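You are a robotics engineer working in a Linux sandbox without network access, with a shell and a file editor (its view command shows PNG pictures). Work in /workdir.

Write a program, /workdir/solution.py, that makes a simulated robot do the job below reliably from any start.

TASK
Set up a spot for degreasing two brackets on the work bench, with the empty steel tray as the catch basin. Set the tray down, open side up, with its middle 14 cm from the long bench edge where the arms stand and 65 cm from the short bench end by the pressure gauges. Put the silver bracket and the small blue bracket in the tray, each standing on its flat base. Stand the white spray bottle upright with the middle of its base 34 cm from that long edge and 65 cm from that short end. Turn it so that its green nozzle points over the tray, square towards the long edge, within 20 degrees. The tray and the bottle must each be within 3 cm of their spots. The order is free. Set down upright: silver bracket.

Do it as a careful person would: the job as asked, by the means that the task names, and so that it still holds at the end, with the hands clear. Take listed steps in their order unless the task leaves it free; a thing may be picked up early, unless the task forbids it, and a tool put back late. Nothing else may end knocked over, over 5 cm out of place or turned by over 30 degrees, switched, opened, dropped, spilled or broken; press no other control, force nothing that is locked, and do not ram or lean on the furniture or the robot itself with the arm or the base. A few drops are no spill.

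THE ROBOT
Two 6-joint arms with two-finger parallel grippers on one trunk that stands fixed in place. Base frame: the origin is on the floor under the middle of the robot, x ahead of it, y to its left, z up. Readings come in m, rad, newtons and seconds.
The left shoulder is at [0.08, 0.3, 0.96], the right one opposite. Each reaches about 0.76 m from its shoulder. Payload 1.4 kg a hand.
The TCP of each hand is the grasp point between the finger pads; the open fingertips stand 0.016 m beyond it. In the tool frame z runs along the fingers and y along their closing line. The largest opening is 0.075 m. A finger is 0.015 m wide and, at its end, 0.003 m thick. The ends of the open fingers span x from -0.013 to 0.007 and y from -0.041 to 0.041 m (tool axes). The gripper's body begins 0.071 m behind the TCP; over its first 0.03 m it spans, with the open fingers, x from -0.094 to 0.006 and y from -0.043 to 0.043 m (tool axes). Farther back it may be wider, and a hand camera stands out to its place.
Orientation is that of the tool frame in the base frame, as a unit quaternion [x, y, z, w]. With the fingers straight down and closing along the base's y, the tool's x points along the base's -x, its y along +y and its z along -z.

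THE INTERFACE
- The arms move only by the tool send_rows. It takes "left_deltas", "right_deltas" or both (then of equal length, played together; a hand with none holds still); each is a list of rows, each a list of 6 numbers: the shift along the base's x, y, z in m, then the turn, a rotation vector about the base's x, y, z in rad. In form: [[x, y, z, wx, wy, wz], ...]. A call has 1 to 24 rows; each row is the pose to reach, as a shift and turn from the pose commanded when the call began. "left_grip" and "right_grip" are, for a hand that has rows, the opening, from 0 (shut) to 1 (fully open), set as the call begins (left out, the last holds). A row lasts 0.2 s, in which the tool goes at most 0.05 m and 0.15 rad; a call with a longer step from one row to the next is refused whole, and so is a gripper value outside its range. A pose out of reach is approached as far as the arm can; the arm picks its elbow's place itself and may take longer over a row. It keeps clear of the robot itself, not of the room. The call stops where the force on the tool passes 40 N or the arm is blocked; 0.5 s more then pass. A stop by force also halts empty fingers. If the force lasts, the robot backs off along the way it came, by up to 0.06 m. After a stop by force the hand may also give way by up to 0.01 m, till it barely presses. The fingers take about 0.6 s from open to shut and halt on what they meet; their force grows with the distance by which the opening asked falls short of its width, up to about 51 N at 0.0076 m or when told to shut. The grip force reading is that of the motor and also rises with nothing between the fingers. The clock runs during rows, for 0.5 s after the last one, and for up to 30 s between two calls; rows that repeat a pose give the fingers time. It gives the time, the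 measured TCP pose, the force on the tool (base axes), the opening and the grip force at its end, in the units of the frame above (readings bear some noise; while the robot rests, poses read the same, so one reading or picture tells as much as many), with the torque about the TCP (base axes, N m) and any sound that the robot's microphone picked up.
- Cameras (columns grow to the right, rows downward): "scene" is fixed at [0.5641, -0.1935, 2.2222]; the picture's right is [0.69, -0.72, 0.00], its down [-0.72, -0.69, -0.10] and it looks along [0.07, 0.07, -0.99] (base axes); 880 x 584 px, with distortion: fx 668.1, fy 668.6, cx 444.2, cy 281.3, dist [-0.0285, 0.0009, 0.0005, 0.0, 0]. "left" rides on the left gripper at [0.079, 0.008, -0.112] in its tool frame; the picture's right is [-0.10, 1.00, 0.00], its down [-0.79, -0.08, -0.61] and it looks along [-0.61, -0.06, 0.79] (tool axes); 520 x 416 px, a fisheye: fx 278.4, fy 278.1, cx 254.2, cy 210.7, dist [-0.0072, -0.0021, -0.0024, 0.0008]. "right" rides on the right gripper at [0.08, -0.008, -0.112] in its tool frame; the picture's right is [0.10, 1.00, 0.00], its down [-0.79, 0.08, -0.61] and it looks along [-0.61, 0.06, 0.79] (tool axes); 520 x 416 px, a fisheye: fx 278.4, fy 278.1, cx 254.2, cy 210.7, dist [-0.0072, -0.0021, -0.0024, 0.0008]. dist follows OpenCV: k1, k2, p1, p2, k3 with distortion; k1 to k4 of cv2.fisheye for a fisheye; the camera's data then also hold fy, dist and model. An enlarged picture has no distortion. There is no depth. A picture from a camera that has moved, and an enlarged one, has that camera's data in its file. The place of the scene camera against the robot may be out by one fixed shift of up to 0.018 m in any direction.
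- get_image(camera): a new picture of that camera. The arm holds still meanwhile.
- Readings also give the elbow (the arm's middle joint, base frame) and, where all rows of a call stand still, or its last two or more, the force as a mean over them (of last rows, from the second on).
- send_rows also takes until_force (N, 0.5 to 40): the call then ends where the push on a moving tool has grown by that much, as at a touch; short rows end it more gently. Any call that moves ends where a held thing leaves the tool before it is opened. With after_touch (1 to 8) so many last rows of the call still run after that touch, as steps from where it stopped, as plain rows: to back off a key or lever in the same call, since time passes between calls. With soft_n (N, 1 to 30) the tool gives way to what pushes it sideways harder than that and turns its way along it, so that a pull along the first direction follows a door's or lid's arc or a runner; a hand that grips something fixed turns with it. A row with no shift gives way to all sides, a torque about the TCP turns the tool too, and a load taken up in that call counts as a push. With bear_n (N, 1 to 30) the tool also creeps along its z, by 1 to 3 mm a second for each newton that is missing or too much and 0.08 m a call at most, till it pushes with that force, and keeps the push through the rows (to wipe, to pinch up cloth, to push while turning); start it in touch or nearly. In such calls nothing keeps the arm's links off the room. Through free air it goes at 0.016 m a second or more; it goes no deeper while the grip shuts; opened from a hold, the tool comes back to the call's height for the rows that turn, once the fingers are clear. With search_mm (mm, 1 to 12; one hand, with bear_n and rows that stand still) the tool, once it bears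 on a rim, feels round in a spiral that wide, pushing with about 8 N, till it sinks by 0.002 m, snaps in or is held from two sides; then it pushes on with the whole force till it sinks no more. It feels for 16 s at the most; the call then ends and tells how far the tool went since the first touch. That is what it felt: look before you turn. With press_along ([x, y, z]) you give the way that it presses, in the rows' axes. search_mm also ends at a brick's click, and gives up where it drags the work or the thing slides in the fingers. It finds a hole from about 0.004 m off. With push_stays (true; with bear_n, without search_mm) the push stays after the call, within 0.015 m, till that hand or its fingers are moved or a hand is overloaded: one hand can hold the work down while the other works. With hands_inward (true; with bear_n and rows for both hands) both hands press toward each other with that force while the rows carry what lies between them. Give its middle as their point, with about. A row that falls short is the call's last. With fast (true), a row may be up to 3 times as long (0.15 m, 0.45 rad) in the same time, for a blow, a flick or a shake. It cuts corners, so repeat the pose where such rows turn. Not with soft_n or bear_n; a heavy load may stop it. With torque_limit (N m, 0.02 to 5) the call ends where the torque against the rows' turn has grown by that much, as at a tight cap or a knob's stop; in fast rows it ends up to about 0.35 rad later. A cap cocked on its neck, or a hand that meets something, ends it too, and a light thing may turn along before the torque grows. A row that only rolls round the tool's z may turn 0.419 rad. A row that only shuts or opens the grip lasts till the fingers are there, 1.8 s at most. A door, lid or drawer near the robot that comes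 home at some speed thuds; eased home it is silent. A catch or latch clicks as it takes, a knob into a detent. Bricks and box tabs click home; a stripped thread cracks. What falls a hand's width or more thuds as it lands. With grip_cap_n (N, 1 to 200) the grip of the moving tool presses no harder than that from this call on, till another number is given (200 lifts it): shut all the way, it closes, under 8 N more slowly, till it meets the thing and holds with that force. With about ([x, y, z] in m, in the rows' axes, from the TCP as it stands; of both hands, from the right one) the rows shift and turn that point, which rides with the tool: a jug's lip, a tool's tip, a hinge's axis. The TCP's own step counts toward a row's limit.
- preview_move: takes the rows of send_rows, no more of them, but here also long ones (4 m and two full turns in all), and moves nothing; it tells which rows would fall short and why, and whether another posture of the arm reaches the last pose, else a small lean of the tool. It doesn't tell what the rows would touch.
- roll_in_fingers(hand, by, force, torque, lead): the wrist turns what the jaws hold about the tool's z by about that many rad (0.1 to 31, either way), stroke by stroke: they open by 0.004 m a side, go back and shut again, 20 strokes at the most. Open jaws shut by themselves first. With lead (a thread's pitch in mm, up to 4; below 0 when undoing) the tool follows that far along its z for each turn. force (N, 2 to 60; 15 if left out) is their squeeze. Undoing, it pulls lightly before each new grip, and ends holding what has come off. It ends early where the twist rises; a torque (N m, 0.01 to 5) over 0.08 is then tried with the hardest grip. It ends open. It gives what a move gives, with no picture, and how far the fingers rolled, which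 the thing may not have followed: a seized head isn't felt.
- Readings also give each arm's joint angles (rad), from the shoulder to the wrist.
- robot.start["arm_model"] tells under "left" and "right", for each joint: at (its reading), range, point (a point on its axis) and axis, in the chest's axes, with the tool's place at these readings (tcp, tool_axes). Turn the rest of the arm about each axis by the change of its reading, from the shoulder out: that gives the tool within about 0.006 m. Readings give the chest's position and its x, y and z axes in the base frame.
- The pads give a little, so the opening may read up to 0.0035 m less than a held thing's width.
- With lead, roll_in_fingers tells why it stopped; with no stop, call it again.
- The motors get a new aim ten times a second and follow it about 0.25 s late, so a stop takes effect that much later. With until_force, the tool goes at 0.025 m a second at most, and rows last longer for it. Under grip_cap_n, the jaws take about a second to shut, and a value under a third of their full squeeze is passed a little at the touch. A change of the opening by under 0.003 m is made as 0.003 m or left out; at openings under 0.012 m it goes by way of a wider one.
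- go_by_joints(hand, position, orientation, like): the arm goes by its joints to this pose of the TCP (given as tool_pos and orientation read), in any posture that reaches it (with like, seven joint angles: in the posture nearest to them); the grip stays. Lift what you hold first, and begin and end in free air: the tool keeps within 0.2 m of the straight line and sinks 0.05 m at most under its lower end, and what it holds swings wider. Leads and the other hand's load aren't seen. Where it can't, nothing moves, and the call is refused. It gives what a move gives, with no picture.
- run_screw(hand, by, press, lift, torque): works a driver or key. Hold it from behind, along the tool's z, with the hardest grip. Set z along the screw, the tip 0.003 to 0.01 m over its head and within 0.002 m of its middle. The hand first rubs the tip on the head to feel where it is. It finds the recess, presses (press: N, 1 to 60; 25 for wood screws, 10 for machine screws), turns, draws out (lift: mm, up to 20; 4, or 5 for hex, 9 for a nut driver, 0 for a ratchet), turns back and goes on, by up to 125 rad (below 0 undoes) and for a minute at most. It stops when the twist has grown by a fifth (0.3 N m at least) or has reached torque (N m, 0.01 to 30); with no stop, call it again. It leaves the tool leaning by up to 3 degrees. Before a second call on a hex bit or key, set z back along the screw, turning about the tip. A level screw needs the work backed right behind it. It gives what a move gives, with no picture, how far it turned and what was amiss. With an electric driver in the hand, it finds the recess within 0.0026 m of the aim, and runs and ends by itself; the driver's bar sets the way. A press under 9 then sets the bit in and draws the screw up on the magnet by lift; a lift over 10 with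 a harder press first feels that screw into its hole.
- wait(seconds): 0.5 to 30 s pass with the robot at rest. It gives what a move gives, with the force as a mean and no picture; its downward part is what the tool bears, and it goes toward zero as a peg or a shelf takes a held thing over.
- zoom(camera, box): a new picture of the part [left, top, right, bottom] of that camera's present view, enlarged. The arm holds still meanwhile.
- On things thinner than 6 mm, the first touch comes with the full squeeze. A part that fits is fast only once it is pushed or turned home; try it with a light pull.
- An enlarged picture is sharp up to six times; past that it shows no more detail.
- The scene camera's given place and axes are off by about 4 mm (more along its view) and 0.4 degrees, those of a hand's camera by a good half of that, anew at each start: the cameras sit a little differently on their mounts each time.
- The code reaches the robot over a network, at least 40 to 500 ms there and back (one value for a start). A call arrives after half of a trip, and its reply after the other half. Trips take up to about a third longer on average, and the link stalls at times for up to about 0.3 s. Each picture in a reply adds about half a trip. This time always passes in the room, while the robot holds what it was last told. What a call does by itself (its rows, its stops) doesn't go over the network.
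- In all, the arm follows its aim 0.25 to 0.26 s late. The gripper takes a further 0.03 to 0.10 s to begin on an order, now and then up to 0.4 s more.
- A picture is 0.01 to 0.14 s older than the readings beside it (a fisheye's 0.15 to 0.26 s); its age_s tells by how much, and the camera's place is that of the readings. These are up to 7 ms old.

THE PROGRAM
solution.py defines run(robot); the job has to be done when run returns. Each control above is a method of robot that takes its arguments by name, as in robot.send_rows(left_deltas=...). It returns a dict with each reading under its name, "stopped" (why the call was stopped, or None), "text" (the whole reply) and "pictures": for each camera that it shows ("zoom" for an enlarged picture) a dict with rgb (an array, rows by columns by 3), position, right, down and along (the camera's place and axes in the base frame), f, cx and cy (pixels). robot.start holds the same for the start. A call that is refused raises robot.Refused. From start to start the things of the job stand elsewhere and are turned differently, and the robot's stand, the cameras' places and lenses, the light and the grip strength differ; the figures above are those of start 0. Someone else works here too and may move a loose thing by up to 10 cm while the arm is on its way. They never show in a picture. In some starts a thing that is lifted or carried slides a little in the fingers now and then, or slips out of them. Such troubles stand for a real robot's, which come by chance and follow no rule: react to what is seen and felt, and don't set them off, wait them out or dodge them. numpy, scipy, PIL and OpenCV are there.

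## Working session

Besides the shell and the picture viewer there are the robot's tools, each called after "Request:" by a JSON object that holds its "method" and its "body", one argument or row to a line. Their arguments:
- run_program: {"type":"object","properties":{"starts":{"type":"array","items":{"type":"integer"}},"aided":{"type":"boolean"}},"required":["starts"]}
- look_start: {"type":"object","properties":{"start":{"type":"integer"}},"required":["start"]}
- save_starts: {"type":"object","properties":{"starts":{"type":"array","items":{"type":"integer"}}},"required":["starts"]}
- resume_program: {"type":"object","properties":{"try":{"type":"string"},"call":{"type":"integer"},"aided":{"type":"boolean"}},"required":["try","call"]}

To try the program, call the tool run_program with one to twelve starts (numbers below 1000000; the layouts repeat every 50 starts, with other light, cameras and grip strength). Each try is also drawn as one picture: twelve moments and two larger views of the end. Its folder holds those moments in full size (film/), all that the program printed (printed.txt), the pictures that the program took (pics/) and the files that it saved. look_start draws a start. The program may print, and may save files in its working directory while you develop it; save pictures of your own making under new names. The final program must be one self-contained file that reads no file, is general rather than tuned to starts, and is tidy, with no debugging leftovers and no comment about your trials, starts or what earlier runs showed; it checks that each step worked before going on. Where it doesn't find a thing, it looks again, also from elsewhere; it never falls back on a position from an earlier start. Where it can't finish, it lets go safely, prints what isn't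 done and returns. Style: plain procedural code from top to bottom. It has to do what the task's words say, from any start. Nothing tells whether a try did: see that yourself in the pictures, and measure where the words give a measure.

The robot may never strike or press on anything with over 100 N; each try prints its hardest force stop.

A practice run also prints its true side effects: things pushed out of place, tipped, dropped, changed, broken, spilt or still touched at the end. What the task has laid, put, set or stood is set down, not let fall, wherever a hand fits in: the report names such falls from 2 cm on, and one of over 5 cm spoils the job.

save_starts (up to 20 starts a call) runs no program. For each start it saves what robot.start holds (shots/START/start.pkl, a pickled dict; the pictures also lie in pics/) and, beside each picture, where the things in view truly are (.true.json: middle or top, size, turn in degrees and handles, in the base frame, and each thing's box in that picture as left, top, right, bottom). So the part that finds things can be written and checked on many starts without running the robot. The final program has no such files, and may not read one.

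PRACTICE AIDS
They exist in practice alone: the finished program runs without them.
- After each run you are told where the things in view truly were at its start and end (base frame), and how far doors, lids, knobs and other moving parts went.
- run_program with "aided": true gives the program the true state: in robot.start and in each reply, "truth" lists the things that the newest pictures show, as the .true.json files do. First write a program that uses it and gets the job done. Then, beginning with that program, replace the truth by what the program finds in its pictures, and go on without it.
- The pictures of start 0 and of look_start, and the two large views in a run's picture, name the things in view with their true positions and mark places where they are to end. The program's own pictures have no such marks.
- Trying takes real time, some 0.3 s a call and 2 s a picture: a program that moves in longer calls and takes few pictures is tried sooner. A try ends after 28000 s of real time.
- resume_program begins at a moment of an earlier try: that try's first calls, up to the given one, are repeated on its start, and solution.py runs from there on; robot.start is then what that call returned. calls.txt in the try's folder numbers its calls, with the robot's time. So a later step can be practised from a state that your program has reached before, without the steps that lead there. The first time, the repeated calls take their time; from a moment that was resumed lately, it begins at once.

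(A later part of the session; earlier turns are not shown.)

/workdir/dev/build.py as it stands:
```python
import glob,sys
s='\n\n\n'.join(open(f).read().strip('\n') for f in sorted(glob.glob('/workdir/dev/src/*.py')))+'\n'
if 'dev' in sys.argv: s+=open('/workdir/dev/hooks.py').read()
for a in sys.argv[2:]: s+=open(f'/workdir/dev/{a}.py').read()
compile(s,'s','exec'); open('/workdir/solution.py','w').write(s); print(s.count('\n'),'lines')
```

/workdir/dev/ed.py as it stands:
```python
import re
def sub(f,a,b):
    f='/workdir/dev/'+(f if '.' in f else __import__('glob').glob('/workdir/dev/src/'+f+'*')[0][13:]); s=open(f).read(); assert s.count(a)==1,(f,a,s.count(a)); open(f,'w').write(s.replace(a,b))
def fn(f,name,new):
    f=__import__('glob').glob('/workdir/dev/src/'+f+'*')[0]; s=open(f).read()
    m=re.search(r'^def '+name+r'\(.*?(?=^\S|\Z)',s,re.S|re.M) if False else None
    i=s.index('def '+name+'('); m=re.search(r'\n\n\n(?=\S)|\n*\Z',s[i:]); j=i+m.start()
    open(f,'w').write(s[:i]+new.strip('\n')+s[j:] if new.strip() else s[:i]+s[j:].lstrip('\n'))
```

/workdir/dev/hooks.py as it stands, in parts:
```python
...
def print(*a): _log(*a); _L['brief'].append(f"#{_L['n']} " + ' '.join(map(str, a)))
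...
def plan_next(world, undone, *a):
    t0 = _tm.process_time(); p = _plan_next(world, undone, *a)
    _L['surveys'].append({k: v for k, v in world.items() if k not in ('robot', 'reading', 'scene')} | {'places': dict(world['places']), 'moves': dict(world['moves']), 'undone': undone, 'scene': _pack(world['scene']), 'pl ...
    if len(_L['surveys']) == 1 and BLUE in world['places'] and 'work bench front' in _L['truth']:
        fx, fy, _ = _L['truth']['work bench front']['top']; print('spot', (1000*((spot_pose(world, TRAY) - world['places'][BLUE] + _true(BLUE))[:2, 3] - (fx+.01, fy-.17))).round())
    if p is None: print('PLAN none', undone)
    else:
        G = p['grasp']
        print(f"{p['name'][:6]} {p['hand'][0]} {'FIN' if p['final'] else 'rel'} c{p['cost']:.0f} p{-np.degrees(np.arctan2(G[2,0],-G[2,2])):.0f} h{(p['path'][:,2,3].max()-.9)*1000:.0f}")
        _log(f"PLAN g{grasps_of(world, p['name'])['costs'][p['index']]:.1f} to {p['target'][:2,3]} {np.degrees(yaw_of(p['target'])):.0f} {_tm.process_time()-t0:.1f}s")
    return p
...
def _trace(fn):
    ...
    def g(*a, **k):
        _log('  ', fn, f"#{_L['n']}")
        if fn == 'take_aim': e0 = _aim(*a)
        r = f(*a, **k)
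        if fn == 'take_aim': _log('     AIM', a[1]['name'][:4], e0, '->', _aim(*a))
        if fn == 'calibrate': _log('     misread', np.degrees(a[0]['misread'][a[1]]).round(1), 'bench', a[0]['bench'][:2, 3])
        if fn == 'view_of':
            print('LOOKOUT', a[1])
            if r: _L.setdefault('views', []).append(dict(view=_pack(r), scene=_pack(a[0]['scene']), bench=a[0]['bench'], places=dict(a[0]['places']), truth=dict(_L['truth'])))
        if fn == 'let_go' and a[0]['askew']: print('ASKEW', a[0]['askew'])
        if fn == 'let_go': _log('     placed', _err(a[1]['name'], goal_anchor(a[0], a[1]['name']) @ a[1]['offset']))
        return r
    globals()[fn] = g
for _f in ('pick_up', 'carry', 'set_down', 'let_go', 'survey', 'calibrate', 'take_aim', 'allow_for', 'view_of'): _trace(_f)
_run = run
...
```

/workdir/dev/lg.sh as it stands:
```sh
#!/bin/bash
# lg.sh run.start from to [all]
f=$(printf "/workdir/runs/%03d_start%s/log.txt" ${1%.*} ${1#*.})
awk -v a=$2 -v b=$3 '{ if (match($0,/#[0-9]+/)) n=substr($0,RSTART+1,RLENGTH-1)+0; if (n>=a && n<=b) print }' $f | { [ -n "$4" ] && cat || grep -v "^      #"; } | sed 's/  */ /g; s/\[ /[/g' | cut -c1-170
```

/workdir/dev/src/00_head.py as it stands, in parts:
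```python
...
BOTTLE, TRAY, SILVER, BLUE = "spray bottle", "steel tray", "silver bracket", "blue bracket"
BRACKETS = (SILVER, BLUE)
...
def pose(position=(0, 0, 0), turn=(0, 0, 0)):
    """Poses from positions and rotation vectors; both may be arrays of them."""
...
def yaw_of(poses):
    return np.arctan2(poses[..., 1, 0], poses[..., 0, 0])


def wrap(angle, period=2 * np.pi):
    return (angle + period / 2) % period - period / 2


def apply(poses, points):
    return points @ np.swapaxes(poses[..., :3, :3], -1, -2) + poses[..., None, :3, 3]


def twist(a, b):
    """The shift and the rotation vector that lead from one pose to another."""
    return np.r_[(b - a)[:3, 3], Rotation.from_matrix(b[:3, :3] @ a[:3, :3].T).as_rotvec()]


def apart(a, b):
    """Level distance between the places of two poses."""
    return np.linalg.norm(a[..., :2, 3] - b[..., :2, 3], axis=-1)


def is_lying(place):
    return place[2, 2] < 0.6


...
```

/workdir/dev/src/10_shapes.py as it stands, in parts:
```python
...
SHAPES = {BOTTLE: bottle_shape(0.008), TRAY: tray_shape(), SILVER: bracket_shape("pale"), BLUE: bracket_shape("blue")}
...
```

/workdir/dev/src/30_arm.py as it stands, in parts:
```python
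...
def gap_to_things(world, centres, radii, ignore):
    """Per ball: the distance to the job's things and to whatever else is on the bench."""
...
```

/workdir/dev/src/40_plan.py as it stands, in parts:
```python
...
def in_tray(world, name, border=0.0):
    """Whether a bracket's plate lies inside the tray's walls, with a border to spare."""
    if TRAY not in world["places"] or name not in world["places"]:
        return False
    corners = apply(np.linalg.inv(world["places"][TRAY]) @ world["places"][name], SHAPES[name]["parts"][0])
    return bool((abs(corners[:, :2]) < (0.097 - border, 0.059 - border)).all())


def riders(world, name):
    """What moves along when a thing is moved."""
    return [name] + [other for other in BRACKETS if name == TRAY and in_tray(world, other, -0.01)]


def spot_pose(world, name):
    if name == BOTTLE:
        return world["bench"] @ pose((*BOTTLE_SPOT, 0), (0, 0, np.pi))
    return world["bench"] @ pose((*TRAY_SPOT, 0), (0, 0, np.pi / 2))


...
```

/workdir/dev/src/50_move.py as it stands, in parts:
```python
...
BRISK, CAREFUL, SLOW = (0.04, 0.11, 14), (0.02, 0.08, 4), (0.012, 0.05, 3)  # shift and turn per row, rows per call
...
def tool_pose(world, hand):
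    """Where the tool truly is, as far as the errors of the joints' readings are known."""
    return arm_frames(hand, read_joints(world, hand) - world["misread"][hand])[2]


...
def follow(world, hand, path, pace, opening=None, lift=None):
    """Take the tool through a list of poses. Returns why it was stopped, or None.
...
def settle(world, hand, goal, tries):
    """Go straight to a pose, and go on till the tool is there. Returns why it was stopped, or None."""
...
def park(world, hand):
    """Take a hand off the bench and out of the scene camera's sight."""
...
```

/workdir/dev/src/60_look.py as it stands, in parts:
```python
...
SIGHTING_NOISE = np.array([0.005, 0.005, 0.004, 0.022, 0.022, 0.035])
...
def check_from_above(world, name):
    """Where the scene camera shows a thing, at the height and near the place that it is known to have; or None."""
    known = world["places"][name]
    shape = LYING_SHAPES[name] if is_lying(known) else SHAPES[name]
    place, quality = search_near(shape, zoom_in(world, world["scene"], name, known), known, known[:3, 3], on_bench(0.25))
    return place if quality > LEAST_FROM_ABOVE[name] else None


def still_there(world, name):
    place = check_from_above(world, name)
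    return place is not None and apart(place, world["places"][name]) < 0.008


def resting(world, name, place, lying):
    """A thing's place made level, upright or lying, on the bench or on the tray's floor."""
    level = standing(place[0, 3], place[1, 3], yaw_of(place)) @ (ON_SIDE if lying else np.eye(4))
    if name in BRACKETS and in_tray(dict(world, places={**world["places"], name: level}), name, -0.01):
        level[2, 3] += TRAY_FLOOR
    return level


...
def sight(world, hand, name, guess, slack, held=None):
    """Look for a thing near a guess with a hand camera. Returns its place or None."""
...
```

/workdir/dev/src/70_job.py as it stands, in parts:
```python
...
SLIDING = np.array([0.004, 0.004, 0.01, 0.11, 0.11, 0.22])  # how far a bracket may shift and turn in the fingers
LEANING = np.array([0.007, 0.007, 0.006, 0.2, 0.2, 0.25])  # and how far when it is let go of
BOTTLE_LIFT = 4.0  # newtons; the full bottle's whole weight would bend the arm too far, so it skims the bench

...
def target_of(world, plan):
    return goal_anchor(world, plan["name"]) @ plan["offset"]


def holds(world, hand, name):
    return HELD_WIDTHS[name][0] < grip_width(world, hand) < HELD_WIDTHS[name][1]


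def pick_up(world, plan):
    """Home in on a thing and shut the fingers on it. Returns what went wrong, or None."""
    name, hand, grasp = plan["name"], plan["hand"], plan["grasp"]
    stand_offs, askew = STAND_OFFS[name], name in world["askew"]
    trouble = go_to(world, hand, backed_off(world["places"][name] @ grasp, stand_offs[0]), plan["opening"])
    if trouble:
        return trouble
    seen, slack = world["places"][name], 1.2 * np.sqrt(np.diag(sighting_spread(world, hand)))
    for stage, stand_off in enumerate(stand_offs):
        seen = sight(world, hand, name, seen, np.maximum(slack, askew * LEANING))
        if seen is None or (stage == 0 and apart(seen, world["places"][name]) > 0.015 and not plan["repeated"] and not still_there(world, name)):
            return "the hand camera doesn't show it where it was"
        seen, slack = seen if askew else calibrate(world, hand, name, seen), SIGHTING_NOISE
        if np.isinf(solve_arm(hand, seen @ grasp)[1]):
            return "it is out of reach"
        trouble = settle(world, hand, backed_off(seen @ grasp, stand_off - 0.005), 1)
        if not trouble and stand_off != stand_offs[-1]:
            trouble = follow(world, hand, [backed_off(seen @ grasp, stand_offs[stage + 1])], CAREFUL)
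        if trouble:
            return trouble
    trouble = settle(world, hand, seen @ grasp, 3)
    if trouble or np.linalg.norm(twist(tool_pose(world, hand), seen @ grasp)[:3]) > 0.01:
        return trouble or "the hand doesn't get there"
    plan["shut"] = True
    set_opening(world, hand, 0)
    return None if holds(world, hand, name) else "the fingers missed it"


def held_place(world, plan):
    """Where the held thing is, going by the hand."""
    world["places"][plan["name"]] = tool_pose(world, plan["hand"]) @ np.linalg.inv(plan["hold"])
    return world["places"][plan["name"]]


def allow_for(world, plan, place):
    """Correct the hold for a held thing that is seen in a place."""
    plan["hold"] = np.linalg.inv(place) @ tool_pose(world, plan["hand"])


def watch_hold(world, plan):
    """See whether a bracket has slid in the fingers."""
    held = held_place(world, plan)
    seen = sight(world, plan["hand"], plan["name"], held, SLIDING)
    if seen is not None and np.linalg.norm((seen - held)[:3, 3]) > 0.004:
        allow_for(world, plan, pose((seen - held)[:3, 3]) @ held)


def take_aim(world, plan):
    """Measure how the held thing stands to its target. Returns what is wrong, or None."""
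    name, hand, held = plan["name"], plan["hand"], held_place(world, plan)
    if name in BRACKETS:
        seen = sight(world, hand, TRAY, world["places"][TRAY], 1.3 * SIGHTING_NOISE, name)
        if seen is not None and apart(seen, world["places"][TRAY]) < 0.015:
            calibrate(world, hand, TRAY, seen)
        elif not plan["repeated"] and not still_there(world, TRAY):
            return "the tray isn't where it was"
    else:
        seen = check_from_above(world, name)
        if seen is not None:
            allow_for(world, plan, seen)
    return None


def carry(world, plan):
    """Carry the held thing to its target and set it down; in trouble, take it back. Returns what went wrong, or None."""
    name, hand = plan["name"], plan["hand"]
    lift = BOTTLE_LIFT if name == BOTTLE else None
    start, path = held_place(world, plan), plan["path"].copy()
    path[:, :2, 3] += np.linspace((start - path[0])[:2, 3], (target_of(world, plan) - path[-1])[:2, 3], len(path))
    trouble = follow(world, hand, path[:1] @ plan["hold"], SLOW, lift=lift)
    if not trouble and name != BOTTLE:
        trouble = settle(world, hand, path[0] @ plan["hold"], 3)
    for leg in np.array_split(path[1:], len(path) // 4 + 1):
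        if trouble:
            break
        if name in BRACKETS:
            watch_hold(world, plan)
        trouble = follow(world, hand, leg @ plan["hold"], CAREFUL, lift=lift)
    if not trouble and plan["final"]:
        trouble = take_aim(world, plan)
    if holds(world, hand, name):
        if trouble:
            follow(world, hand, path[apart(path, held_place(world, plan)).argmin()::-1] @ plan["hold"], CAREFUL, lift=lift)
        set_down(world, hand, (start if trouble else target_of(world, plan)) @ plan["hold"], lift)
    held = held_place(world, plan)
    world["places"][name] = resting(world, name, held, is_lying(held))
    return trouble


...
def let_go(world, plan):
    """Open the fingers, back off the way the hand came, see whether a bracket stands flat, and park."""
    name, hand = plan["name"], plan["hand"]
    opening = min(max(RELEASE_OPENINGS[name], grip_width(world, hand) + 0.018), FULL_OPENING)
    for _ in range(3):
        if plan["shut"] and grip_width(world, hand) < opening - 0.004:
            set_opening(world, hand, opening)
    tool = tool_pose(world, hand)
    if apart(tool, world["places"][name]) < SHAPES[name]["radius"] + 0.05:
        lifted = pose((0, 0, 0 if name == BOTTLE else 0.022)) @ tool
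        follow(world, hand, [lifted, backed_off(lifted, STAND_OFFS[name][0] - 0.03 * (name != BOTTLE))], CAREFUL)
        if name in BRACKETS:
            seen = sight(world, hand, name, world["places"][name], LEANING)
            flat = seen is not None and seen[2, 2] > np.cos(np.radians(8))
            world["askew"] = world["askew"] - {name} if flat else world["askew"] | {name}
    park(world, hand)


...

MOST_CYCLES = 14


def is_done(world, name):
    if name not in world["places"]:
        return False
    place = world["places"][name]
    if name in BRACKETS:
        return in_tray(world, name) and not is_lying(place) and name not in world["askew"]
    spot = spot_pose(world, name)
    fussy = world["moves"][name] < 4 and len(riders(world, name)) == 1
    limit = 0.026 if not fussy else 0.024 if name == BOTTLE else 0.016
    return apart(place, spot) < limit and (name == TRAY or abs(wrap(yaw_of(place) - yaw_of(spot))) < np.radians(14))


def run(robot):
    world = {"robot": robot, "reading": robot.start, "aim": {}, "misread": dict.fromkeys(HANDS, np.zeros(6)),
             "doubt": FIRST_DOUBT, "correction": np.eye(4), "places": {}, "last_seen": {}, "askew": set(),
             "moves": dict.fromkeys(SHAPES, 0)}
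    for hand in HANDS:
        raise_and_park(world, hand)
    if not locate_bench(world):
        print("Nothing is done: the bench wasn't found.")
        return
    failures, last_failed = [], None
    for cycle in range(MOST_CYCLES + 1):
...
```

```bash
cd /workdir/dev; cp -r src src_v2; cat > e5.py <<'E'
from ed import *
sub('70','LEANING = np.array([0.007, 0.007, 0.006, 0.2, 0.2, 0.25])  # and how far when it is let go of\n','LEANING = np.array([0.007, 0.007, 0.006, 0.2, 0.2, 0.25])  # and how far where it rests on something else\n')
sub('70','''def holds(world''','''def may_lean(world, name):
    """Whether a bracket is so close to the tray's walls or to another thing that it may rest on it."""
    edges = apply(world["places"][name], SHAPES[name]["points"])
    return name in BRACKETS and gap_to_things(dict(world, clutter=[]), edges, 0.0, (name,)).min() < 0.003


def holds(world''')
sub('70','STAND_OFFS[name], name in world["askew"]','STAND_OFFS[name], may_lean(world, name)')
fn('70','take_aim','''
def take_aim(world, plan):
    """Measure how the held thing stands to its target. Returns what is wrong, or None."""
    name, hand, held = plan["name"], plan["hand"], held_place(world, plan)
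    if name not in BRACKETS:
        seen = check_from_above(world, name)
        if seen is not None:
            allow_for(world, plan, seen)
        return None
    tray = sight(world, hand, TRAY, world["places"][TRAY], 1.5 * SIGHTING_NOISE, name)
    if (tray is None or apart(tray, world["places"][TRAY]) > 0.012) and not plan["repeated"] and not still_there(world, TRAY):
        return "the tray isn't where it was"
    if tray is not None:
        allow_for(world, plan, pose((target_of(world, plan) - tray @ plan["offset"])[:3, 3] * (1, 1, 0)) @ held)
    return None


def skim(world, hand, path, pace):
    """Follow a short path with the bottle. Where the robot takes the lag from its weight for a block, lift less."""
    stopped = follow(world, hand, path, pace, lift=world["lift"])
    while stopped and "blocked" in stopped and world["lift"] > 0.6 * BOTTLE_LIFT:
        world["lift"] -= 0.7
        stopped = follow(world, hand, path[-1:], pace, lift=world["lift"])
    return stopped


def convey(world, plan, places):
    """Take the held thing through some places. Returns why it was stopped, or None."""
    for leg in np.array_split(places, len(places) // 4 + 1):
        if plan["name"] in BRACKETS:
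            watch_hold(world, plan)
        stopped = (skim if plan["name"] == BOTTLE else follow)(world, plan["hand"], leg @ plan["hold"], CAREFUL)
        if stopped:
            return stopped
    return None
''')
fn('70','carry','''
def carry(world, plan):
    """Carry the held thing to its target and set it down; in trouble, take it back. Returns what went wrong, or None."""
    name, hand = plan["name"], plan["hand"]
    start, path = held_place(world, plan), plan["path"].copy()
    path[:, :2, 3] += np.linspace((start - path[0])[:2, 3], (target_of(world, plan) - path[-1])[:2, 3], len(path))
    lifted = path[0] @ plan["hold"]
    trouble = skim(world, hand, [lifted], SLOW) if name == BOTTLE else settle(world, hand, lifted, 4)
    trouble = trouble or convey(world, plan, path[1:])
    if not trouble and plan["final"]:
        trouble = take_aim(world, plan)
    if trouble and holds(world, hand, name):
        convey(world, plan, path[apart(path, held_place(world, plan)).argmin()::-1])
    if holds(world, hand, name):
        set_down(world, name, hand, (start if trouble else target_of(world, plan)) @ plan["hold"])
    held = held_place(world, plan)
    world["places"][name] = resting(world, name, held, is_lying(held))
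    return trouble
''')
fn('70','set_down','''
def set_down(world, name, hand, goal):
    """Bring the held thing down at a pose of the tool until the bench or the tray bears it."""
    if name == BOTTLE:
        skim(world, hand, [goal], SLOW)
        short = np.clip(twist(tool_pose(world, hand), goal)[:3], -0.012, 0.012) * (1, 1, 0)
        skim(world, hand, [pose(short) @ goal], SLOW)
    elif not settle(world, hand, pose((0, 0, 0.01)) @ goal, 3):
        stalls = 0
        for _ in range(10):
            height = tool_pose(world, hand)[2, 3]
            if stalls >= (2 if height < goal[2, 3] + 0.007 else 4) or follow(world, hand, [pose((0, 0, height - 0.005 - goal[2, 3])) @ goal], SLOW):
                break
            stalls = stalls + 1 if height - tool_pose(world, hand)[2, 3] < 0.002 else 0
    follow(world, hand, [tool_pose(world, hand)], SLOW, lift=0.0)
''')
sub('70','''        if name in BRACKETS:
            seen = sight(world, hand, name, world["places"][name], LEANING)
            flat = seen is not None and seen[2, 2] > np.cos(np.radians(8))
            world["askew"] = world["askew"] - {name} if flat else world["askew"] | {name}
''','')
sub('70','back off the way the hand came, see whether a bracket stands flat, and park.','back off the way the hand came and park.')
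sub('70','MOST_CYCLES = 14','MOST_CYCLES = 20')
fn('70','is_done','''
def is_done(world, name):
    """Whether a thing is where it belongs. Until it has been moved often, a margin is asked for."""
    if name not in world["places"]:
        return False
    place, fussy = world["places"][name], world["moves"][name] < 4 and len(riders(world, name)) == 1
    if name in BRACKETS:
        return in_tray(world, name) and not is_lying(place) and not (fussy and may_lean(world, name))
    spot = spot_pose(world, name)
    limit = 0.026 if not fussy else 0.024 if name == BOTTLE else 0.016
    return apart(place, spot) < limit and (name == TRAY or abs(wrap(yaw_of(place) - yaw_of(spot))) < np.radians(14))
''')
sub('70','"askew": set(),','"lift": BOTTLE_LIFT,')
sub('hooks.py',"        if fn == 'let_go' and a[0]['askew']: print('ASKEW', a[0]['askew'])\n","        if fn == 'let_go' and a[0]['lift'] < 4 and a[1]['name'] == BOTTLE: print('LIFT', round(a[0]['lift'], 1))\n")
sub('hooks.py',"    if p is None: print('PLAN none', undone)","    if any(n in world['places'] and may_lean(world, n) for n in BRACKETS): print('LEAN', [n[:4] for n in BRACKETS if n in world['places'] and may_lean(world, n)])\n    if p is None: print('PLAN none', undone)")
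E
python e5.py && python build.py dev && ./lg.sh 17.14 38 150 | grep -v -E "calibrate|misread" | head -90
```

```text
1678 lines
 fit9 #38 zoom spray q0.73 at [0.729 -0.255 0.9 ] d[1 -6 0] tilt[0. 0.] err [7 1 0] -0deg 0.6s
 fit10 #39 zoom steel q0.81 at [0.707 0.237 0.9 ] d[0 0 0] tilt[0. -0.] err [4 -2 0] 0deg 0.5s
 fit11 #40 zoom blue b q0.84 at [0.553 0.251 0.9 ] d[0 0 0] tilt[-0. 0.] err [5 -3 0] 0deg 0.6s
 fit12 #41 zoom silver q0.76 at [0.518 0.191 0.9 ] d[0 0 0] tilt[-0. -0.] err [5 -2 0] -1deg 0.6s
steel l FIN c9 p54 h42
PLAN g2.8 to [0.529 -0.249] 75 0.9s
 pick_up #41
 fit13 #43 hand steel q0.67 at [0.706 0.235 0.914] d[-2 -2 14] tilt[-3.6 -0.3] err [3 -4 14] 1deg 0.8s
 TRUE #44 steel parts tray [0.724, 0.167, 0.911] yaw-90.0 tilt0 foot0.9 moved [21. -72. 0.] 0.0
 fit14 #46 hand steel q0.45 at [0.702 0.234 0.905] d[0 -2 3] tilt[0.5 0.5] err [-22 67 5] 1deg 0.1s
 let_go #46
 placed err [-200 -416 0] -15deg
The steel tray wasn't set down as planned: the hand camera doesn't show it where it was.
 survey #48
 fit15 #50 zoom spray q0.73 at [0.724 -0.256 0.9 ] d[0 0 0] tilt[-0. 0.] err [2 0 0] -0deg 0.5s
 fit16 #51 zoom steel q0.41 at [0.723 0.22 0.9 ] d[21 -16 0] tilt[0. -0.] err [-1 53 0] 0deg 0.4s
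 fit17 #52 zoom steel q0.79 at [0.723 0.165 0.9 ] d[-1 2 0] tilt[0. 0.] err [-1 -2 0] 0deg 0.7s
 fit18 #53 zoom blue b q0.84 at [0.548 0.251 0.9 ] d[0 0 0] tilt[-0. 0.] err [0 -3 0] 0deg 0.7s
 fit19 #54 zoom silver q0.76 at [0.514 0.19 0.9 ] d[0 0 0] tilt[-0. -0.] err [1 -3 0] -1deg 0.7s
silver r rel c12 p57 h16
PLAN g4.7 to [0.482 -0.429] 0 5.3s
 pick_up #54
 fit20 #57 hand silver q0.62 at [0.518 0.197 0.905] d[5 7 5] tilt[-0.7 -2.1] err [5 4 5] -2deg 0.4s
 fit21 #60 hand silver q0.62 at [0.515 0.194 0.899] d[0 1 -1] tilt[-0.6 -1.1] err [2 1 -1] -2deg 0.3s
 TRUE #64 plain bracket [0.512, 0.198, 0.922] yaw10.0 tilt15 foot0.9 moved [-1. 5. 3.] 10.0
 carry #64
 TRUE #65 plain bracket [0.507, 0.196, 0.924] yaw12.0 tilt14 foot0.901 moved [-5. -2. 2.] 2.0
 TRUE #66 plain bracket [0.51, 0.199, 0.935] yaw12.0 tilt14 foot0.912 moved [3. 3. 11.] 0.0
 fit22 #67 hand silver q0.71 at [0.509 0.204 0.916] d[-6 9 1] tilt[1.6 -12.3] err [-1 5 0] -5deg 0.4s
 allow_for #67
 TRUE #68 plain bracket [0.514, 0.13, 0.923] yaw10.0 tilt14 foot0.9 moved [4. -69. -12.] -2.0
 fit23 #69 hand silver q0.67 at [0.513 0.133 0.904] d[1 0 0] tilt[-0.1 -11.8] err [-2 3 0] -4deg 0.4s
 TRUE #70 plain bracket [0.511, 0.066, 0.937] yaw10.0 tilt15 foot0.914 moved [-4. -64. 14.] 0.0
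 fit24 #71 hand silver q0.68 at [0.509 0.07 0.917] d[0 1 0] tilt[0.9 -12.7] err [-2 4 -1] -4deg 0.4s
 TRUE #72 plain bracket [0.508, 0.006, 0.936] yaw9.0 tilt15 foot0.914 moved [-3. -60. -1.] -1.0
 fit25 #73 hand silver q0.68 at [0.505 0.009 0.916] d[0 0 0] tilt[0.9 -11.9] err [-2 3 -1] -4deg 0.4s
 TRUE #74 plain bracket [0.505, -0.056, 0.94] yaw8.0 tilt15 foot0.918 moved [-2. -62. 4.] -1.0
 fit26 #75 hand silver q0.69 at [0.502 -0.055 0.919] d[0 0 1] tilt[-2.2 -12.3] err [-3 1 -2] -5deg 0.6s
 TRUE #76 plain bracket [0.5, -0.118, 0.939] yaw7.0 tilt16 foot0.916 moved [-5. -62. -1.] -1.0
 fit27 #77 hand silver q0.51 at [0.497 -0.117 0.917] d[0 -1 1] tilt[-0.3 -2.3] err [-3 1 -3] -4deg 0.5s
 TRUE #78 plain bracket [0.499, -0.18, 0.94] yaw6.0 tilt16 foot0.918 moved [-1. -62. 1.] -1.0
 fit28 #79 hand silver q0.49 at [0.495 -0.179 0.918] d[1 -1 1] tilt[-1.4 -4.7] err [-4 1 -3] -5deg 0.4s
 TRUE #80 plain bracket [0.497, -0.241, 0.942] yaw5.0 tilt16 foot0.92 moved [-2. -61. 2.] -1.0
 fit29 #81 hand silver q0.64 at [0.494 -0.239 0.918] d[1 1 0] tilt[-1.1 -13.3] err [-3 2 -5] -4deg 0.5s
 TRUE #82 plain bracket [0.492, -0.287, 0.94] yaw5.0 tilt16 foot0.918 moved [-5. -46. -2.] 0.0
 fit30 #83 hand silver q0.66 at [0.488 -0.286 0.916] d[0 0 0] tilt[-0.4 -12. ] err [-4 1 -5] -4deg 0.4s
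 TRUE #84 plain bracket [0.488, -0.333, 0.944] yaw3.0 tilt16 foot0.922 moved [-4. -46. 4.] -2.0
 fit31 #85 hand silver q0.68 at [0.484 -0.332 0.918] d[1 1 -1] tilt[-0.4 -13.8] err [-4 1 -7] -3deg 0.4s
 TRUE #86 plain bracket [0.488, -0.382, 0.942] yaw3.0 tilt17 foot0.919 moved [0. -49. -2.] 0.0
 fit32 #87 hand silver q0.67 at [0.483 -0.381 0.917] d[1 0 1] tilt[-3.9 -13. ] err [-5 1 -6] -5deg 0.4s
 TRUE #88 plain bracket [0.485, -0.426, 0.942] yaw2.0 tilt16 foot0.92 moved [-3. -44. 0.] -1.0
 set_down #88
 TRUE #89 plain bracket [0.486, -0.428, 0.937] yaw2.0 tilt17 foot0.915 moved [1. -2. -5.] 0.0
 TRUE #90 plain bracket [0.489, -0.429, 0.936] yaw2.0 tilt17 foot0.913 moved [3. -1. -1.] 0.0
 TRUE #91 plain bracket [0.486, -0.428, 0.93] yaw2.0 tilt17 foot0.908 moved [-3. 1. -6.] 0.0
 TRUE #92 plain bracket [0.486, -0.428, 0.926] yaw2.0 tilt17 foot0.903 moved [0. 0. -4.] 0.0
 TRUE #93 plain bracket [0.486, -0.428, 0.923] yaw2.0 tilt17 foot0.9 moved [0. 0. -3.] 0.0
 TRUE #94 plain bracket [0.488, -0.429, 0.923] yaw2.0 tilt17 foot0.9 moved [2. -1. 0.] 0.0
 TRUE #95 plain bracket [0.49, -0.43, 0.923] yaw2.0 tilt16 foot0.9 moved [2. -1. 0.] 0.0
 let_go #96
 TRUE #97 plain bracket [0.49, -0.427, 0.919] yaw3.0 tilt0 foot0.9 moved [0. 3. -4.] 1.0
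 fit33 #100 hand silver q0.75 at [0.486 -0.433 0.89 ] d[2 -5 -10] tilt[-0.4 1.5] err [-4 -6 -10] -2deg 0.7s
 placed err [-10 1 0] -3deg
 survey #101
 fit34 #103 zoom spray q0.73 at [0.722 -0.253 0.9 ] d[0 0 0] tilt[-0. 0.] err [0 3 0] -0deg 0.6s
 fit35 #104 zoom steel q0.79 at [0.722 0.168 0.9 ] d[0 0 0] tilt[0. 0.] err [-2 1 0] 0deg 0.5s
 fit36 #105 zoom blue b q0.84 at [0.547 0.254 0.9 ] d[0 0 0] tilt[0. 0.] err [-1 0 0] 0deg 0.7s
 fit37 #106 zoom silver q0.74 at [0.492 -0.425 0.9 ] d[8 4 0] tilt[-0. 0.] err [2 2 0] -0deg 0.6s
steel l FIN c19 p57 h75
PLAN g3.0 to [0.523 -0.246] 30 4.9s
 pick_up #106
 fit38 #109 hand steel q0.69 at [0.714 0.16 0.906] d[-8 -7 6] tilt[-2.3 0.5] err [-10 -7 6] -1deg 0.5s
 fit39 #112 hand steel q0.65 at [0.712 0.171 0.901] d[-2 2 -1] tilt[0.3 0.7] err [-12 4 1] 1deg 0.1s
 TRUE #116 steel parts tray [0.724, 0.165, 0.911] yaw-91.0 tilt0 foot0.9 moved [0. -2. 0.] -1.0
 carry #116
 TRUE #118 steel parts tray [0.723, 0.166, 0.912] yaw-91.0 tilt1 foot0.9 moved [-2. 1. 1.] 0.0
 TRUE #119 steel parts tray [0.721, 0.165, 0.913] yaw-92.0 tilt2 foot0.9 moved [-2. -1. 1.] -1.0
 TRUE #121 steel parts tray [0.667, 0.158, 0.961] yaw-95.0 tilt3 foot0.945 moved [-53. -7. 47.] -3.0
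 TRUE #122 steel parts tray [0.618, 0.153, 0.976] yaw-99.0 tilt2 foot0.963 moved [-49. -5. 15.] -4.0
 TRUE #123 steel parts tray [0.596, 0.112, 0.977] yaw-105.0 tilt2 foot0.963 moved [-22. -41. 1.] -6.0
 TRUE #124 steel parts tray [0.593, 0.096, 0.96] yaw-107.0 tilt3 foot0.943 moved [-3. -16. -17.] -2.0
 TRUE #125 steel parts tray [0.587, 0.075, 0.916] yaw-110.0 tilt2 foot0.902 moved [-6. -21. -44.] -3.0
 TRUE #126 steel parts tray [0.578, 0.041, 0.914] yaw-114.0 tilt1 foot0.901 moved [-9. -34. -2.] -4.0
 TRUE #127 steel parts tray [0.57, -0.025, 0.921] yaw-122.0 tilt2 foot0.905 moved [-8. -66. 7.] -8.0
 TRUE #128 steel parts tray [0.559, -0.069, 0.917] yaw-128.0 tilt2 foot0.903 moved [-11. -44. -4.] -6.0
 TRUE #129 steel parts tray [0.551, -0.113, 0.917] yaw-133.0 tilt2 foot0.902 moved [-8. -44. 0.] -5.0
 TRUE #130 steel parts tray [0.539, -0.159, 0.915] yaw-140.0 tilt2 foot0.901 moved [-12. -46. -2.] -7.0
 TRUE #131 steel parts tray [0.531, -0.203, 0.916] yaw-145.0 tilt2 foot0.902 moved [-8. -44. 1.] -5.0
 TRUE #132 steel parts tray [0.521, -0.248, 0.915] yaw-151.0 tilt2 foot0.9 moved [-10. -45. -1.] -6.0
 take_aim #132
```

Request:
{"method": "run_program", "body": {
  "starts": [18,3,19,21,22,23,24,26],
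  "aided": true
}}

```text
start 18: the program ran to its end; ended at 297 s after 212 calls; force stops 0; side effects: none; picture: runs/018_start18/film.png
truly, at the start (base frame, m): steel parts tray middle [0.649, 0.218, 0.911], turned -90.0 degrees; work bench front top [0.46, -0.13, 0.9], turned -90.0 degrees; plain bracket middle [0.456, 0.259, 0.919], turned -157.0 degrees; parts tray top [0.649, 0.218, 0.903], turned -90.0 degrees; small blue bracket middle [0.533, 0.074, 0.919], turned -89.0 degrees; spray bottle middle [0.537, -0.042, 1.035], turned 50.0 degrees; work bench top [0.85, -0.48, 0.9], turned -90.0 degrees; hose offcut middle [0.586, 0.43, 0.905], turned -90.0 degrees; spray bottle trigger middle [0.514, -0.07, 1.125], turned to -0.0 degrees (shut 0.0, open 20.0)
truly, at the end (base frame, m): steel parts tray middle [0.475, -0.302, 0.911], turned -104.0 degrees; work bench front top [0.46, -0.13, 0.9], turned -90.0 degrees; plain bracket middle [0.465, -0.348, 0.923], turned 166.0 degrees; parts tray top [0.475, -0.302, 0.903], turned -104.0 degrees; small blue bracket middle [0.487, -0.26, 0.923], turned 168.0 degrees; spray bottle middle [0.672, -0.292, 1.035], turned 0.0 degrees; work bench top [0.85, -0.48, 0.9], turned -90.0 degrees; spray bottle trigger middle [0.635, -0.292, 1.125], turned to -0.0 degrees (shut 0.0, open 20.0); hose offcut middle [0.586, 0.43, 0.905], turned -90.0 degrees
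truly, parts that move: spray bottle trigger turns from 0 (shut) to 20 (open) degrees: -0 at the start, -0 to -0 on the way, -0 at the end; air vent button slides from 0 (shut) to 3 (open) mm: -0 at the start, -0 to -0 on the way, -0 at the end; air start button slides from 0 (shut) to 3 (open) mm: -0 at the start, -0 to -0 on the way, -0 at the end; lift platen slides from 0 (shut) to 100 (open) mm: 100 at the start, 100 to 100 on the way, 100 at the end; pusher slides from 0 (shut) to 112 (open) mm: 0 at the start, 0 to 0 on the way, 0 at the end; clamp jaw slides from 0 (shut) to 58 (open) mm: 0 at the start, 0 to 0 on the way, 0 at the end; lift lever turns from -25 (shut) to 25 (open) degrees: 25 at the start, 25 to 25 on the way, 25 at the end; lift speed knob turns from 0 (shut) to 180 (open) degrees: 90 at the start, 90 to 90 on the way, 90 at the end
#8 spot [-1.  7.] | #8 spray  r FIN c0 p100 h0 | #40 silver r rel c12 p57 h16 | #94 steel  l FIN c9 p54 h42 | #132 silver r FIN c1 p24 h42 | #169 blue b r FIN c3 p52 h42 | #212 The job is done. | #212 OK T5 B9 0deg

start 3: the program ran to its end; ended at 249 s after 171 calls; force stops 0; side effects: none; picture: runs/018_start3/film.png
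truly, at the start (base frame, m): steel parts tray middle [0.577, 0.246, 0.911], turned -90.0 degrees; work bench front top [0.46, 0.02, 0.9], turned -90.0 degrees; plain bracket middle [0.392, 0.263, 0.919], turned 31.0 degrees; parts tray top [0.577, 0.246, 0.903], turned -90.0 degrees; small blue bracket middle [0.405, 0.183, 0.919], turned 7.0 degrees; spray bottle middle [0.44, 0.041, 1.035], turned 50.0 degrees; work bench top [0.85, -0.33, 0.9], turned -90.0 degrees; spray bottle trigger middle [0.417, 0.013, 1.125], turned to -0.0 degrees (shut 0.0, open 20.0); hose offcut middle [0.566, 0.58, 0.905], turned -90.0 degrees; sponge middle [0.64, -0.6, 0.916]
truly, at the end (base frame, m): steel parts tray middle [0.473, -0.149, 0.911], turned -90.0 degrees; work bench front top [0.46, 0.02, 0.9], turned -90.0 degrees; plain bracket middle [0.481, -0.103, 0.923], turned -1.0 degrees; parts tray top [0.473, -0.149, 0.903], turned -90.0 degrees; small blue bracket middle [0.484, -0.2, 0.923], turned 0.0 degrees; spray bottle middle [0.668, -0.148, 1.035], turned 2.0 degrees; work bench top [0.85, -0.33, 0.9], turned -90.0 degrees; hose offcut middle [0.566, 0.58, 0.905], turned -90.0 degrees
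truly, parts that move: spray bottle trigger turns from 0 (shut) to 20 (open) degrees: -0 at the start, -0 to -0 on the way, -0 at the end; air vent button slides from 0 (shut) to 3 (open) mm: -0 at the start, -0 to -0 on the way, -0 at the end; air start button slides from 0 (shut) to 3 (open) mm: -0 at the start, -0 to -0 on the way, -0 at the end; lift platen slides from 0 (shut) to 100 (open) mm: 100 at the start, 100 to 100 on the way, 100 at the end; pusher slides from 0 (shut) to 112 (open) mm: 0 at the start, 0 to 0 on the way, 0 at the end; clamp jaw slides from 0 (shut) to 58 (open) mm: 0 at the start, 0 to 0 on the way, 0 at the end
#8 spot [1. 6.] | #8 spray  r FIN c0 p100 h0 | #43 steel  l FIN c2 p35 h16 | #79 blue b r FIN c2 p52 h42 | #125 silver l FIN c1 p52 h42 | #171 The job is done. | #171 OK T3 B2 2deg

start 19: the program ran to its end; ended at 385 s after 265 calls; force stops 0; side effects: none; picture: runs/018_start19/film.png
truly, at the start (base frame, m): steel parts tray middle [0.69, 0.258, 0.911], turned -90.0 degrees; work bench front top [0.46, -0.03, 0.9], turned -90.0 degrees; plain bracket middle [0.404, 0.171, 0.919], turned 17.0 degrees; parts tray top [0.69, 0.258, 0.903], turned -90.0 degrees; small blue bracket middle [0.512, 0.146, 0.919], turned -133.0 degrees; spray bottle middle [0.525, 0.026, 1.035], turned 50.0 degrees; work bench top [0.85, -0.38, 0.9], turned -90.0 degrees; spray bottle trigger middle [0.502, -0.002, 1.125], turned to -0.0 degrees (shut 0.0, open 20.0); hose offcut middle [0.615, 0.547, 0.905], turned -90.0 degrees
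truly, at the end (base frame, m): steel parts tray middle [0.472, -0.204, 0.911], turned -91.0 degrees; work bench front top [0.46, -0.03, 0.9], turned -90.0 degrees; plain bracket middle [0.468, -0.246, 0.923], turned -2.0 degrees; parts tray top [0.472, -0.204, 0.903], turned -91.0 degrees; small blue bracket middle [0.468, -0.163, 0.923], turned 164.0 degrees; spray bottle middle [0.667, -0.198, 1.035], turned 1.0 degrees; work bench top [0.85, -0.38, 0.9], turned -90.0 degrees; hose offcut middle [0.615, 0.547, 0.905], turned -90.0 degrees; spray bottle trigger middle [0.63, -0.198, 1.125], turned to -0.0 degrees (shut 0.0, open 20.0)
truly, parts that move: spray bottle trigger turns from 0 (shut) to 20 (open) degrees: -0 at the start, -0 to -0 on the way, -0 at the end; air vent button slides from 0 (shut) to 3 (open) mm: -0 at the start, -0 to -0 on the way, -0 at the end; air start button slides from 0 (shut) to 3 (open) mm: -0 at the start, -0 to -0 on the way, -0 at the end; lift platen slides from 0 (shut) to 100 (open) mm: 100 at the start, 100 to 100 on the way, 100 at the end; pusher slides from 0 (shut) to 112 (open) mm: 0 at the start, 0 to 0 on the way, 0 at the end; clamp jaw slides from 0 (shut) to 58 (open) mm: 0 at the start, 0 to 0 on the way, 0 at the end; lift lever turns from -25 (shut) to 25 (open) degrees: 25 at the start, 25 to 25 on the way, 25 at the end; lift speed knob turns from 0 (shut) to 180 (open) degrees: 90 at the start, 90 to 90 on the way, 90 at the end
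#8 spot [-0.  3.] | #8 spray  r FIN c0 p100 h0 | #42 silver r rel c6 p52 h16 | #49 The silver bracket wasn't set down as planned: the hand camera doesn't show it where it was. | #55 silver r rel c6 p24 h16 | #102 blue b l rel c7 p45 h16 | #142 steel  l FIN c4 p50 h16 | #181 silver r FIN c1 p24 h42 | #218 blue b l FIN c2 p52 h42 | #265 The job is done. | #265 OK T4 B2 1deg

start 21: the program ran to its end; ended at 262 s after 201 calls; force stops 0; side effects: none; picture: runs/018_start21/film.png
truly, at the start (base frame, m): steel parts tray middle [0.66, 0.188, 0.911], turned -90.0 degrees; work bench front top [0.51, -0.08, 0.9], turned -90.0 degrees; plain bracket middle [0.533, 0.246, 0.919], turned -102.0 degrees; parts tray top [0.66, 0.188, 0.903], turned -90.0 degrees; small blue bracket middle [0.411, 0.044, 0.919], turned 10.0 degrees; spray bottle middle [0.519, 0.009, 1.035], turned 50.0 degrees; work bench top [0.9, -0.43, 0.9], turned -90.0 degrees; hose offcut middle [0.6, 0.48, 0.905], turned -90.0 degrees
truly, at the end (base frame, m): steel parts tray middle [0.523, -0.244, 0.911], turned -89.0 degrees; work bench front top [0.51, -0.08, 0.9], turned -90.0 degrees; plain bracket middle [0.52, -0.198, 0.923], turned -180.0 degrees; parts tray top [0.523, -0.244, 0.903], turned -89.0 degrees; small blue bracket middle [0.52, -0.289, 0.923], turned 0.0 degrees; spray bottle middle [0.721, -0.239, 1.035], turned 2.0 degrees; work bench top [0.9, -0.43, 0.9], turned -90.0 degrees; hose offcut middle [0.6, 0.48, 0.905], turned -90.0 degrees
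truly, parts that move: air vent button slides from 0 (shut) to 3 (open) mm: -0 at the start, -0 to -0 on the way, -0 at the end; air start button slides from 0 (shut) to 3 (open) mm: -0 at the start, -0 to -0 on the way, -0 at the end; lift platen slides from 0 (shut) to 100 (open) mm: 100 at the start, 100 to 100 on the way, 100 at the end; spray bottle trigger turns from 0 (shut) to 20 (open) degrees: -0 at the start, -0 to -0 on the way, -0 at the end; pusher slides from 0 (shut) to 112 (open) mm: 0 at the start, 0 to 0 on the way, 0 at the end; clamp jaw slides from 0 (shut) to 58 (open) mm: 0 at the start, 0 to 0 on the way, 0 at the end
#8 spot [-2.  9.] | #8 spray  r FIN c0 p100 h0 | #41 steel  l FIN c6 p54 h42 | #76 blue b r FIN c1 p35 h42 | #122 silver l rel c9 p35 h16 | #161 silver r FIN c1 p24 h42 | #201 The job is done. | #201 OK T7 B12 2deg

start 22: the program ran to its end; ended at 283 s after 199 calls; force stops 0; side effects: none; picture: runs/018_start22/film.png
truly, at the start (base frame, m): steel parts tray middle [0.623, 0.275, 0.911], turned -90.0 degrees; work bench front top [0.46, -0.03, 0.9], turned -90.0 degrees; plain bracket middle [0.381, 0.202, 0.919], turned 61.0 degrees; parts tray top [0.623, 0.275, 0.903], turned -90.0 degrees; small blue bracket middle [0.494, 0.262, 0.919], turned 15.0 degrees; spray bottle middle [0.486, 0.021, 1.035], turned 50.0 degrees; work bench top [0.85, -0.38, 0.9], turned -90.0 degrees; spray bottle trigger middle [0.463, -0.007, 1.125], turned to -0.0 degrees (shut 0.0, open 20.0); hose offcut middle [0.573, 0.53, 0.905], turned -90.0 degrees
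truly, at the end (base frame, m): steel parts tray middle [0.475, -0.206, 0.911], turned -89.0 degrees; work bench front top [0.46, -0.03, 0.9], turned -90.0 degrees; plain bracket middle [0.478, -0.25, 0.923], turned 0.0 degrees; parts tray top [0.475, -0.206, 0.903], turned -89.0 degrees; small blue bracket middle [0.472, -0.162, 0.923], turned -29.0 degrees; spray bottle middle [0.668, -0.195, 1.035], turned 4.0 degrees; work bench top [0.85, -0.38, 0.9], turned -90.0 degrees; hose offcut middle [0.573, 0.53, 0.905], turned -90.0 degrees; spray bottle trigger middle [0.631, -0.198, 1.125], turned to -0.0 degrees (shut 0.0, open 20.0)
truly, parts that move: spray bottle trigger turns from 0 (shut) to 20 (open) degrees: -0 at the start, -0 to -0 on the way, -0 at the end; air vent button slides from 0 (shut) to 3 (open) mm: -0 at the start, -0 to -0 on the way, -0 at the end; air start button slides from 0 (shut) to 3 (open) mm: -0 at the start, -0 to -0 on the way, -0 at the end; lift platen slides from 0 (shut) to 100 (open) mm: 100 at the start, 100 to 100 on the way, 100 at the end; pusher slides from 0 (shut) to 112 (open) mm: 0 at the start, 0 to 0 on the way, 0 at the end; clamp jaw slides from 0 (shut) to 58 (open) mm: 0 at the start, 0 to 0 on the way, 0 at the end; lift lever turns from -25 (shut) to 25 (open) degrees: 25 at the start, 25 to 25 on the way, 25 at the end; lift speed knob turns from 0 (shut) to 180 (open) degrees: 90 at the start, 90 to 90 on the way, 90 at the end
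#8 spot [1. 5.] | #8 spray  r FIN c0 p100 h0 | #41 steel  l FIN c3 p50 h42 | #83 silver r FIN c1 p45 h42 | #91 The silver bracket wasn't set down as planned: the hand camera doesn't show it where it was. | #97 silver r FIN c1 p35 h42 | #153 blue b l FIN c2 p45 h42 | #199 The job is done. | #199 OK T8 B5 4deg

start 23: the program ran to its end; ended at 459 s after 326 calls; force stops 0; side effects: none; picture: runs/018_start23/film.png
truly, at the start (base frame, m): steel parts tray middle [0.708, 0.263, 0.911], turned -90.0 degrees; work bench front top [0.61, -0.08, 0.9], turned -90.0 degrees; plain bracket middle [0.508, 0.281, 0.919], turned 94.0 degrees; parts tray top [0.708, 0.263, 0.903], turned -90.0 degrees; small blue bracket middle [0.566, 0.095, 0.919], turned -52.0 degrees; spray bottle middle [0.696, 0.041, 1.035], turned 50.0 degrees; work bench top [1.0, -0.43, 0.9], turned -90.0 degrees; hose offcut middle [0.737, 0.48, 0.905], turned -90.0 degrees
truly, at the end (base frame, m): steel parts tray middle [0.62, -0.243, 0.911], turned -90.0 degrees; work bench front top [0.61, -0.08, 0.9], turned -90.0 degrees; plain bracket middle [0.622, -0.197, 0.923], turned 180.0 degrees; parts tray top [0.62, -0.243, 0.903], turned -90.0 degrees; small blue bracket middle [0.617, -0.287, 0.923], turned -1.0 degrees; spray bottle middle [0.818, -0.241, 1.035], turned 3.0 degrees; work bench top [1.0, -0.43, 0.9], turned -90.0 degrees
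truly, parts that move: air start button slides from 0 (shut) to 3 (open) mm: -0 at the start, -0 to -0 on the way, -0 at the end; air vent button slides from 0 (shut) to 3 (open) mm: -0 at the start, -0 to -0 on the way, -0 at the end; lift platen slides from 0 (shut) to 100 (open) mm: 100 at the start, 100 to 100 on the way, 100 at the end; spray bottle trigger turns from 0 (shut) to 20 (open) degrees: -0 at the start, -0 to -0 on the way, -0 at the end; pusher slides from 0 (shut) to 112 (open) mm: 0 at the start, 0 to 0 on the way, 0 at the end; clamp jaw slides from 0 (shut) to 58 (open) mm: 0 at the start, 0 to 0 on the way, 0 at the end
#8 spot [-3.  6.] | #8 spray  r FIN c1 p106 h0 | #40 blue b r rel c16 p57 h16 | #55 The blue bracket wasn't set down as planned: the fingers missed it. | #60 blue b r rel c15 p57 h16 | #81 The blue bracket wasn't set down as planned: stopped in row 5 (right hand): the held thing left the tool; the commanded pose is now the measured one. | #86 blue b r rel c11 p57 h16 | #135 steel  l rel c10 p50 h42 | #171 steel  r FIN c2 p35 h16 | #203 blue b r FIN c1 p35 h42 | #243 silver l rel c9 p45 h16 | #286 silver r FIN c2 p45 h42 | #326 The job is done. | #326 OK T7 B9 3deg

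start 24: the program ran to its end; ended at 267 s after 176 calls; force stops 0; side effects: none; picture: runs/018_start24/film.png
truly, at the start (base frame, m): steel parts tray middle [0.512, 0.241, 0.911], turned -90.0 degrees; work bench front top [0.46, -0.13, 0.9], turned -90.0 degrees; plain bracket middle [0.345, 0.223, 0.919], turned -96.0 degrees; parts tray top [0.512, 0.241, 0.903], turned -90.0 degrees; small blue bracket middle [0.563, 0.064, 0.919], turned 98.0 degrees; spray bottle middle [0.554, -0.072, 1.035], turned 50.0 degrees; work bench top [0.85, -0.48, 0.9], turned -90.0 degrees; hose offcut middle [0.557, 0.43, 0.905], turned -90.0 degrees
truly, at the end (base frame, m): steel parts tray middle [0.475, -0.295, 0.911], turned -91.0 degrees; work bench front top [0.46, -0.13, 0.9], turned -90.0 degrees; plain bracket middle [0.476, -0.342, 0.923], turned 179.0 degrees; parts tray top [0.475, -0.295, 0.903], turned -91.0 degrees; small blue bracket middle [0.479, -0.247, 0.923], turned 0.0 degrees; spray bottle middle [0.668, -0.293, 1.035], turned 3.0 degrees; work bench top [0.85, -0.48, 0.9], turned -90.0 degrees; hose offcut middle [0.557, 0.43, 0.905], turned -90.0 degrees; spray bottle trigger middle [0.631, -0.295, 1.125], turned to -0.0 degrees (shut 0.0, open 20.0)
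truly, parts that move: spray bottle trigger turns from 0 (shut) to 20 (open) degrees: -0 at the start, -0 to -0 on the way, -0 at the end; air vent button slides from 0 (shut) to 3 (open) mm: -0 at the start, -0 to -0 on the way, -0 at the end; air start button slides from 0 (shut) to 3 (open) mm: -0 at the start, -0 to -0 on the way, -0 at the end; lift platen slides from 0 (shut) to 100 (open) mm: 100 at the start, 100 to 100 on the way, 100 at the end
#8 spot [2. 6.] | #8 spray  r FIN c0 p100 h0 | #39 steel  r FIN c6 p54 h42 | #80 silver r FIN c2 p45 h42 | #130 blue b r FIN c5 p52 h42 | #176 The job is done. | #176 OK T7 B7 3deg

start 26: the program ran to its end; ended at 365 s after 227 calls; force stops 0; side effects: none; picture: runs/018_start26/film.png
truly, at the start (base frame, m): steel parts tray middle [0.506, 0.233, 0.911], turned -90.0 degrees; work bench front top [0.46, -0.13, 0.9], turned -90.0 degrees; plain bracket middle [0.358, 0.27, 0.919], turned -102.0 degrees; parts tray top [0.506, 0.233, 0.903], turned -90.0 degrees; small blue bracket middle [0.481, 0.046, 0.919], turned 41.0 degrees; spray bottle middle [0.54, -0.084, 1.035], turned 50.0 degrees; work bench top [0.85, -0.48, 0.9], turned -90.0 degrees; hose offcut middle [0.542, 0.43, 0.905], turned -90.0 degrees; spacer block middle [0.712, 0.3, 0.912], turned -102.0 degrees; spacer block middle [0.733, 0.365, 0.912], turned -83.0 degrees
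truly, at the end (base frame, m): steel parts tray middle [0.471, -0.297, 0.911], turned -90.0 degrees; work bench front top [0.46, -0.13, 0.9], turned -90.0 degrees; plain bracket middle [0.477, -0.249, 0.923], turned 180.0 degrees; parts tray top [0.471, -0.297, 0.903], turned -90.0 degrees; small blue bracket middle [0.467, -0.341, 0.923], turned 0.0 degrees; spray bottle middle [0.67, -0.291, 1.035], turned 1.0 degrees; work bench top [0.85, -0.48, 0.9], turned -90.0 degrees; hose offcut middle [0.542, 0.43, 0.905], turned -90.0 degrees; spray bottle trigger middle [0.634, -0.291, 1.125], turned to -0.0 degrees (shut 0.0, open 20.0)
truly, parts that move: spray bottle trigger turns from 0 (shut) to 20 (open) degrees: -0 at the start, -0 to -0 on the way, -0 at the end; air vent button slides from 0 (shut) to 3 (open) mm: -0 at the start, -0 to -0 on the way, -0 at the end; air start button slides from 0 (shut) to 3 (open) mm: -0 at the start, -0 to -0 on the way, -0 at the end; lift platen slides from 0 (shut) to 100 (open) mm: 100 at the start, 100 to 100 on the way, 100 at the end; line gauge needle turns from 0 (shut) to 270 (open) degrees: -0 at the start, -0 to -0 on the way, -0 at the end; supply gauge needle turns from 0 (shut) to 270 (open) degrees: -0 at the start, -0 to -0 on the way, -0 at the end; pusher slides from 0 (shut) to 112 (open) mm: 0 at the start, 0 to 0 on the way, 0 at the end
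#8 spot [-1.  6.] | #8 spray  r FIN c0 p100 h0 | #42 blue b r rel c6 p35 h16 | #92 steel  r FIN c5 p54 h16 | #135 blue b r FIN c1 p24 h42 | #176 silver r FIN c2 p52 h42 | #227 The job is done. | #227 OK T3 B10 1deg
```

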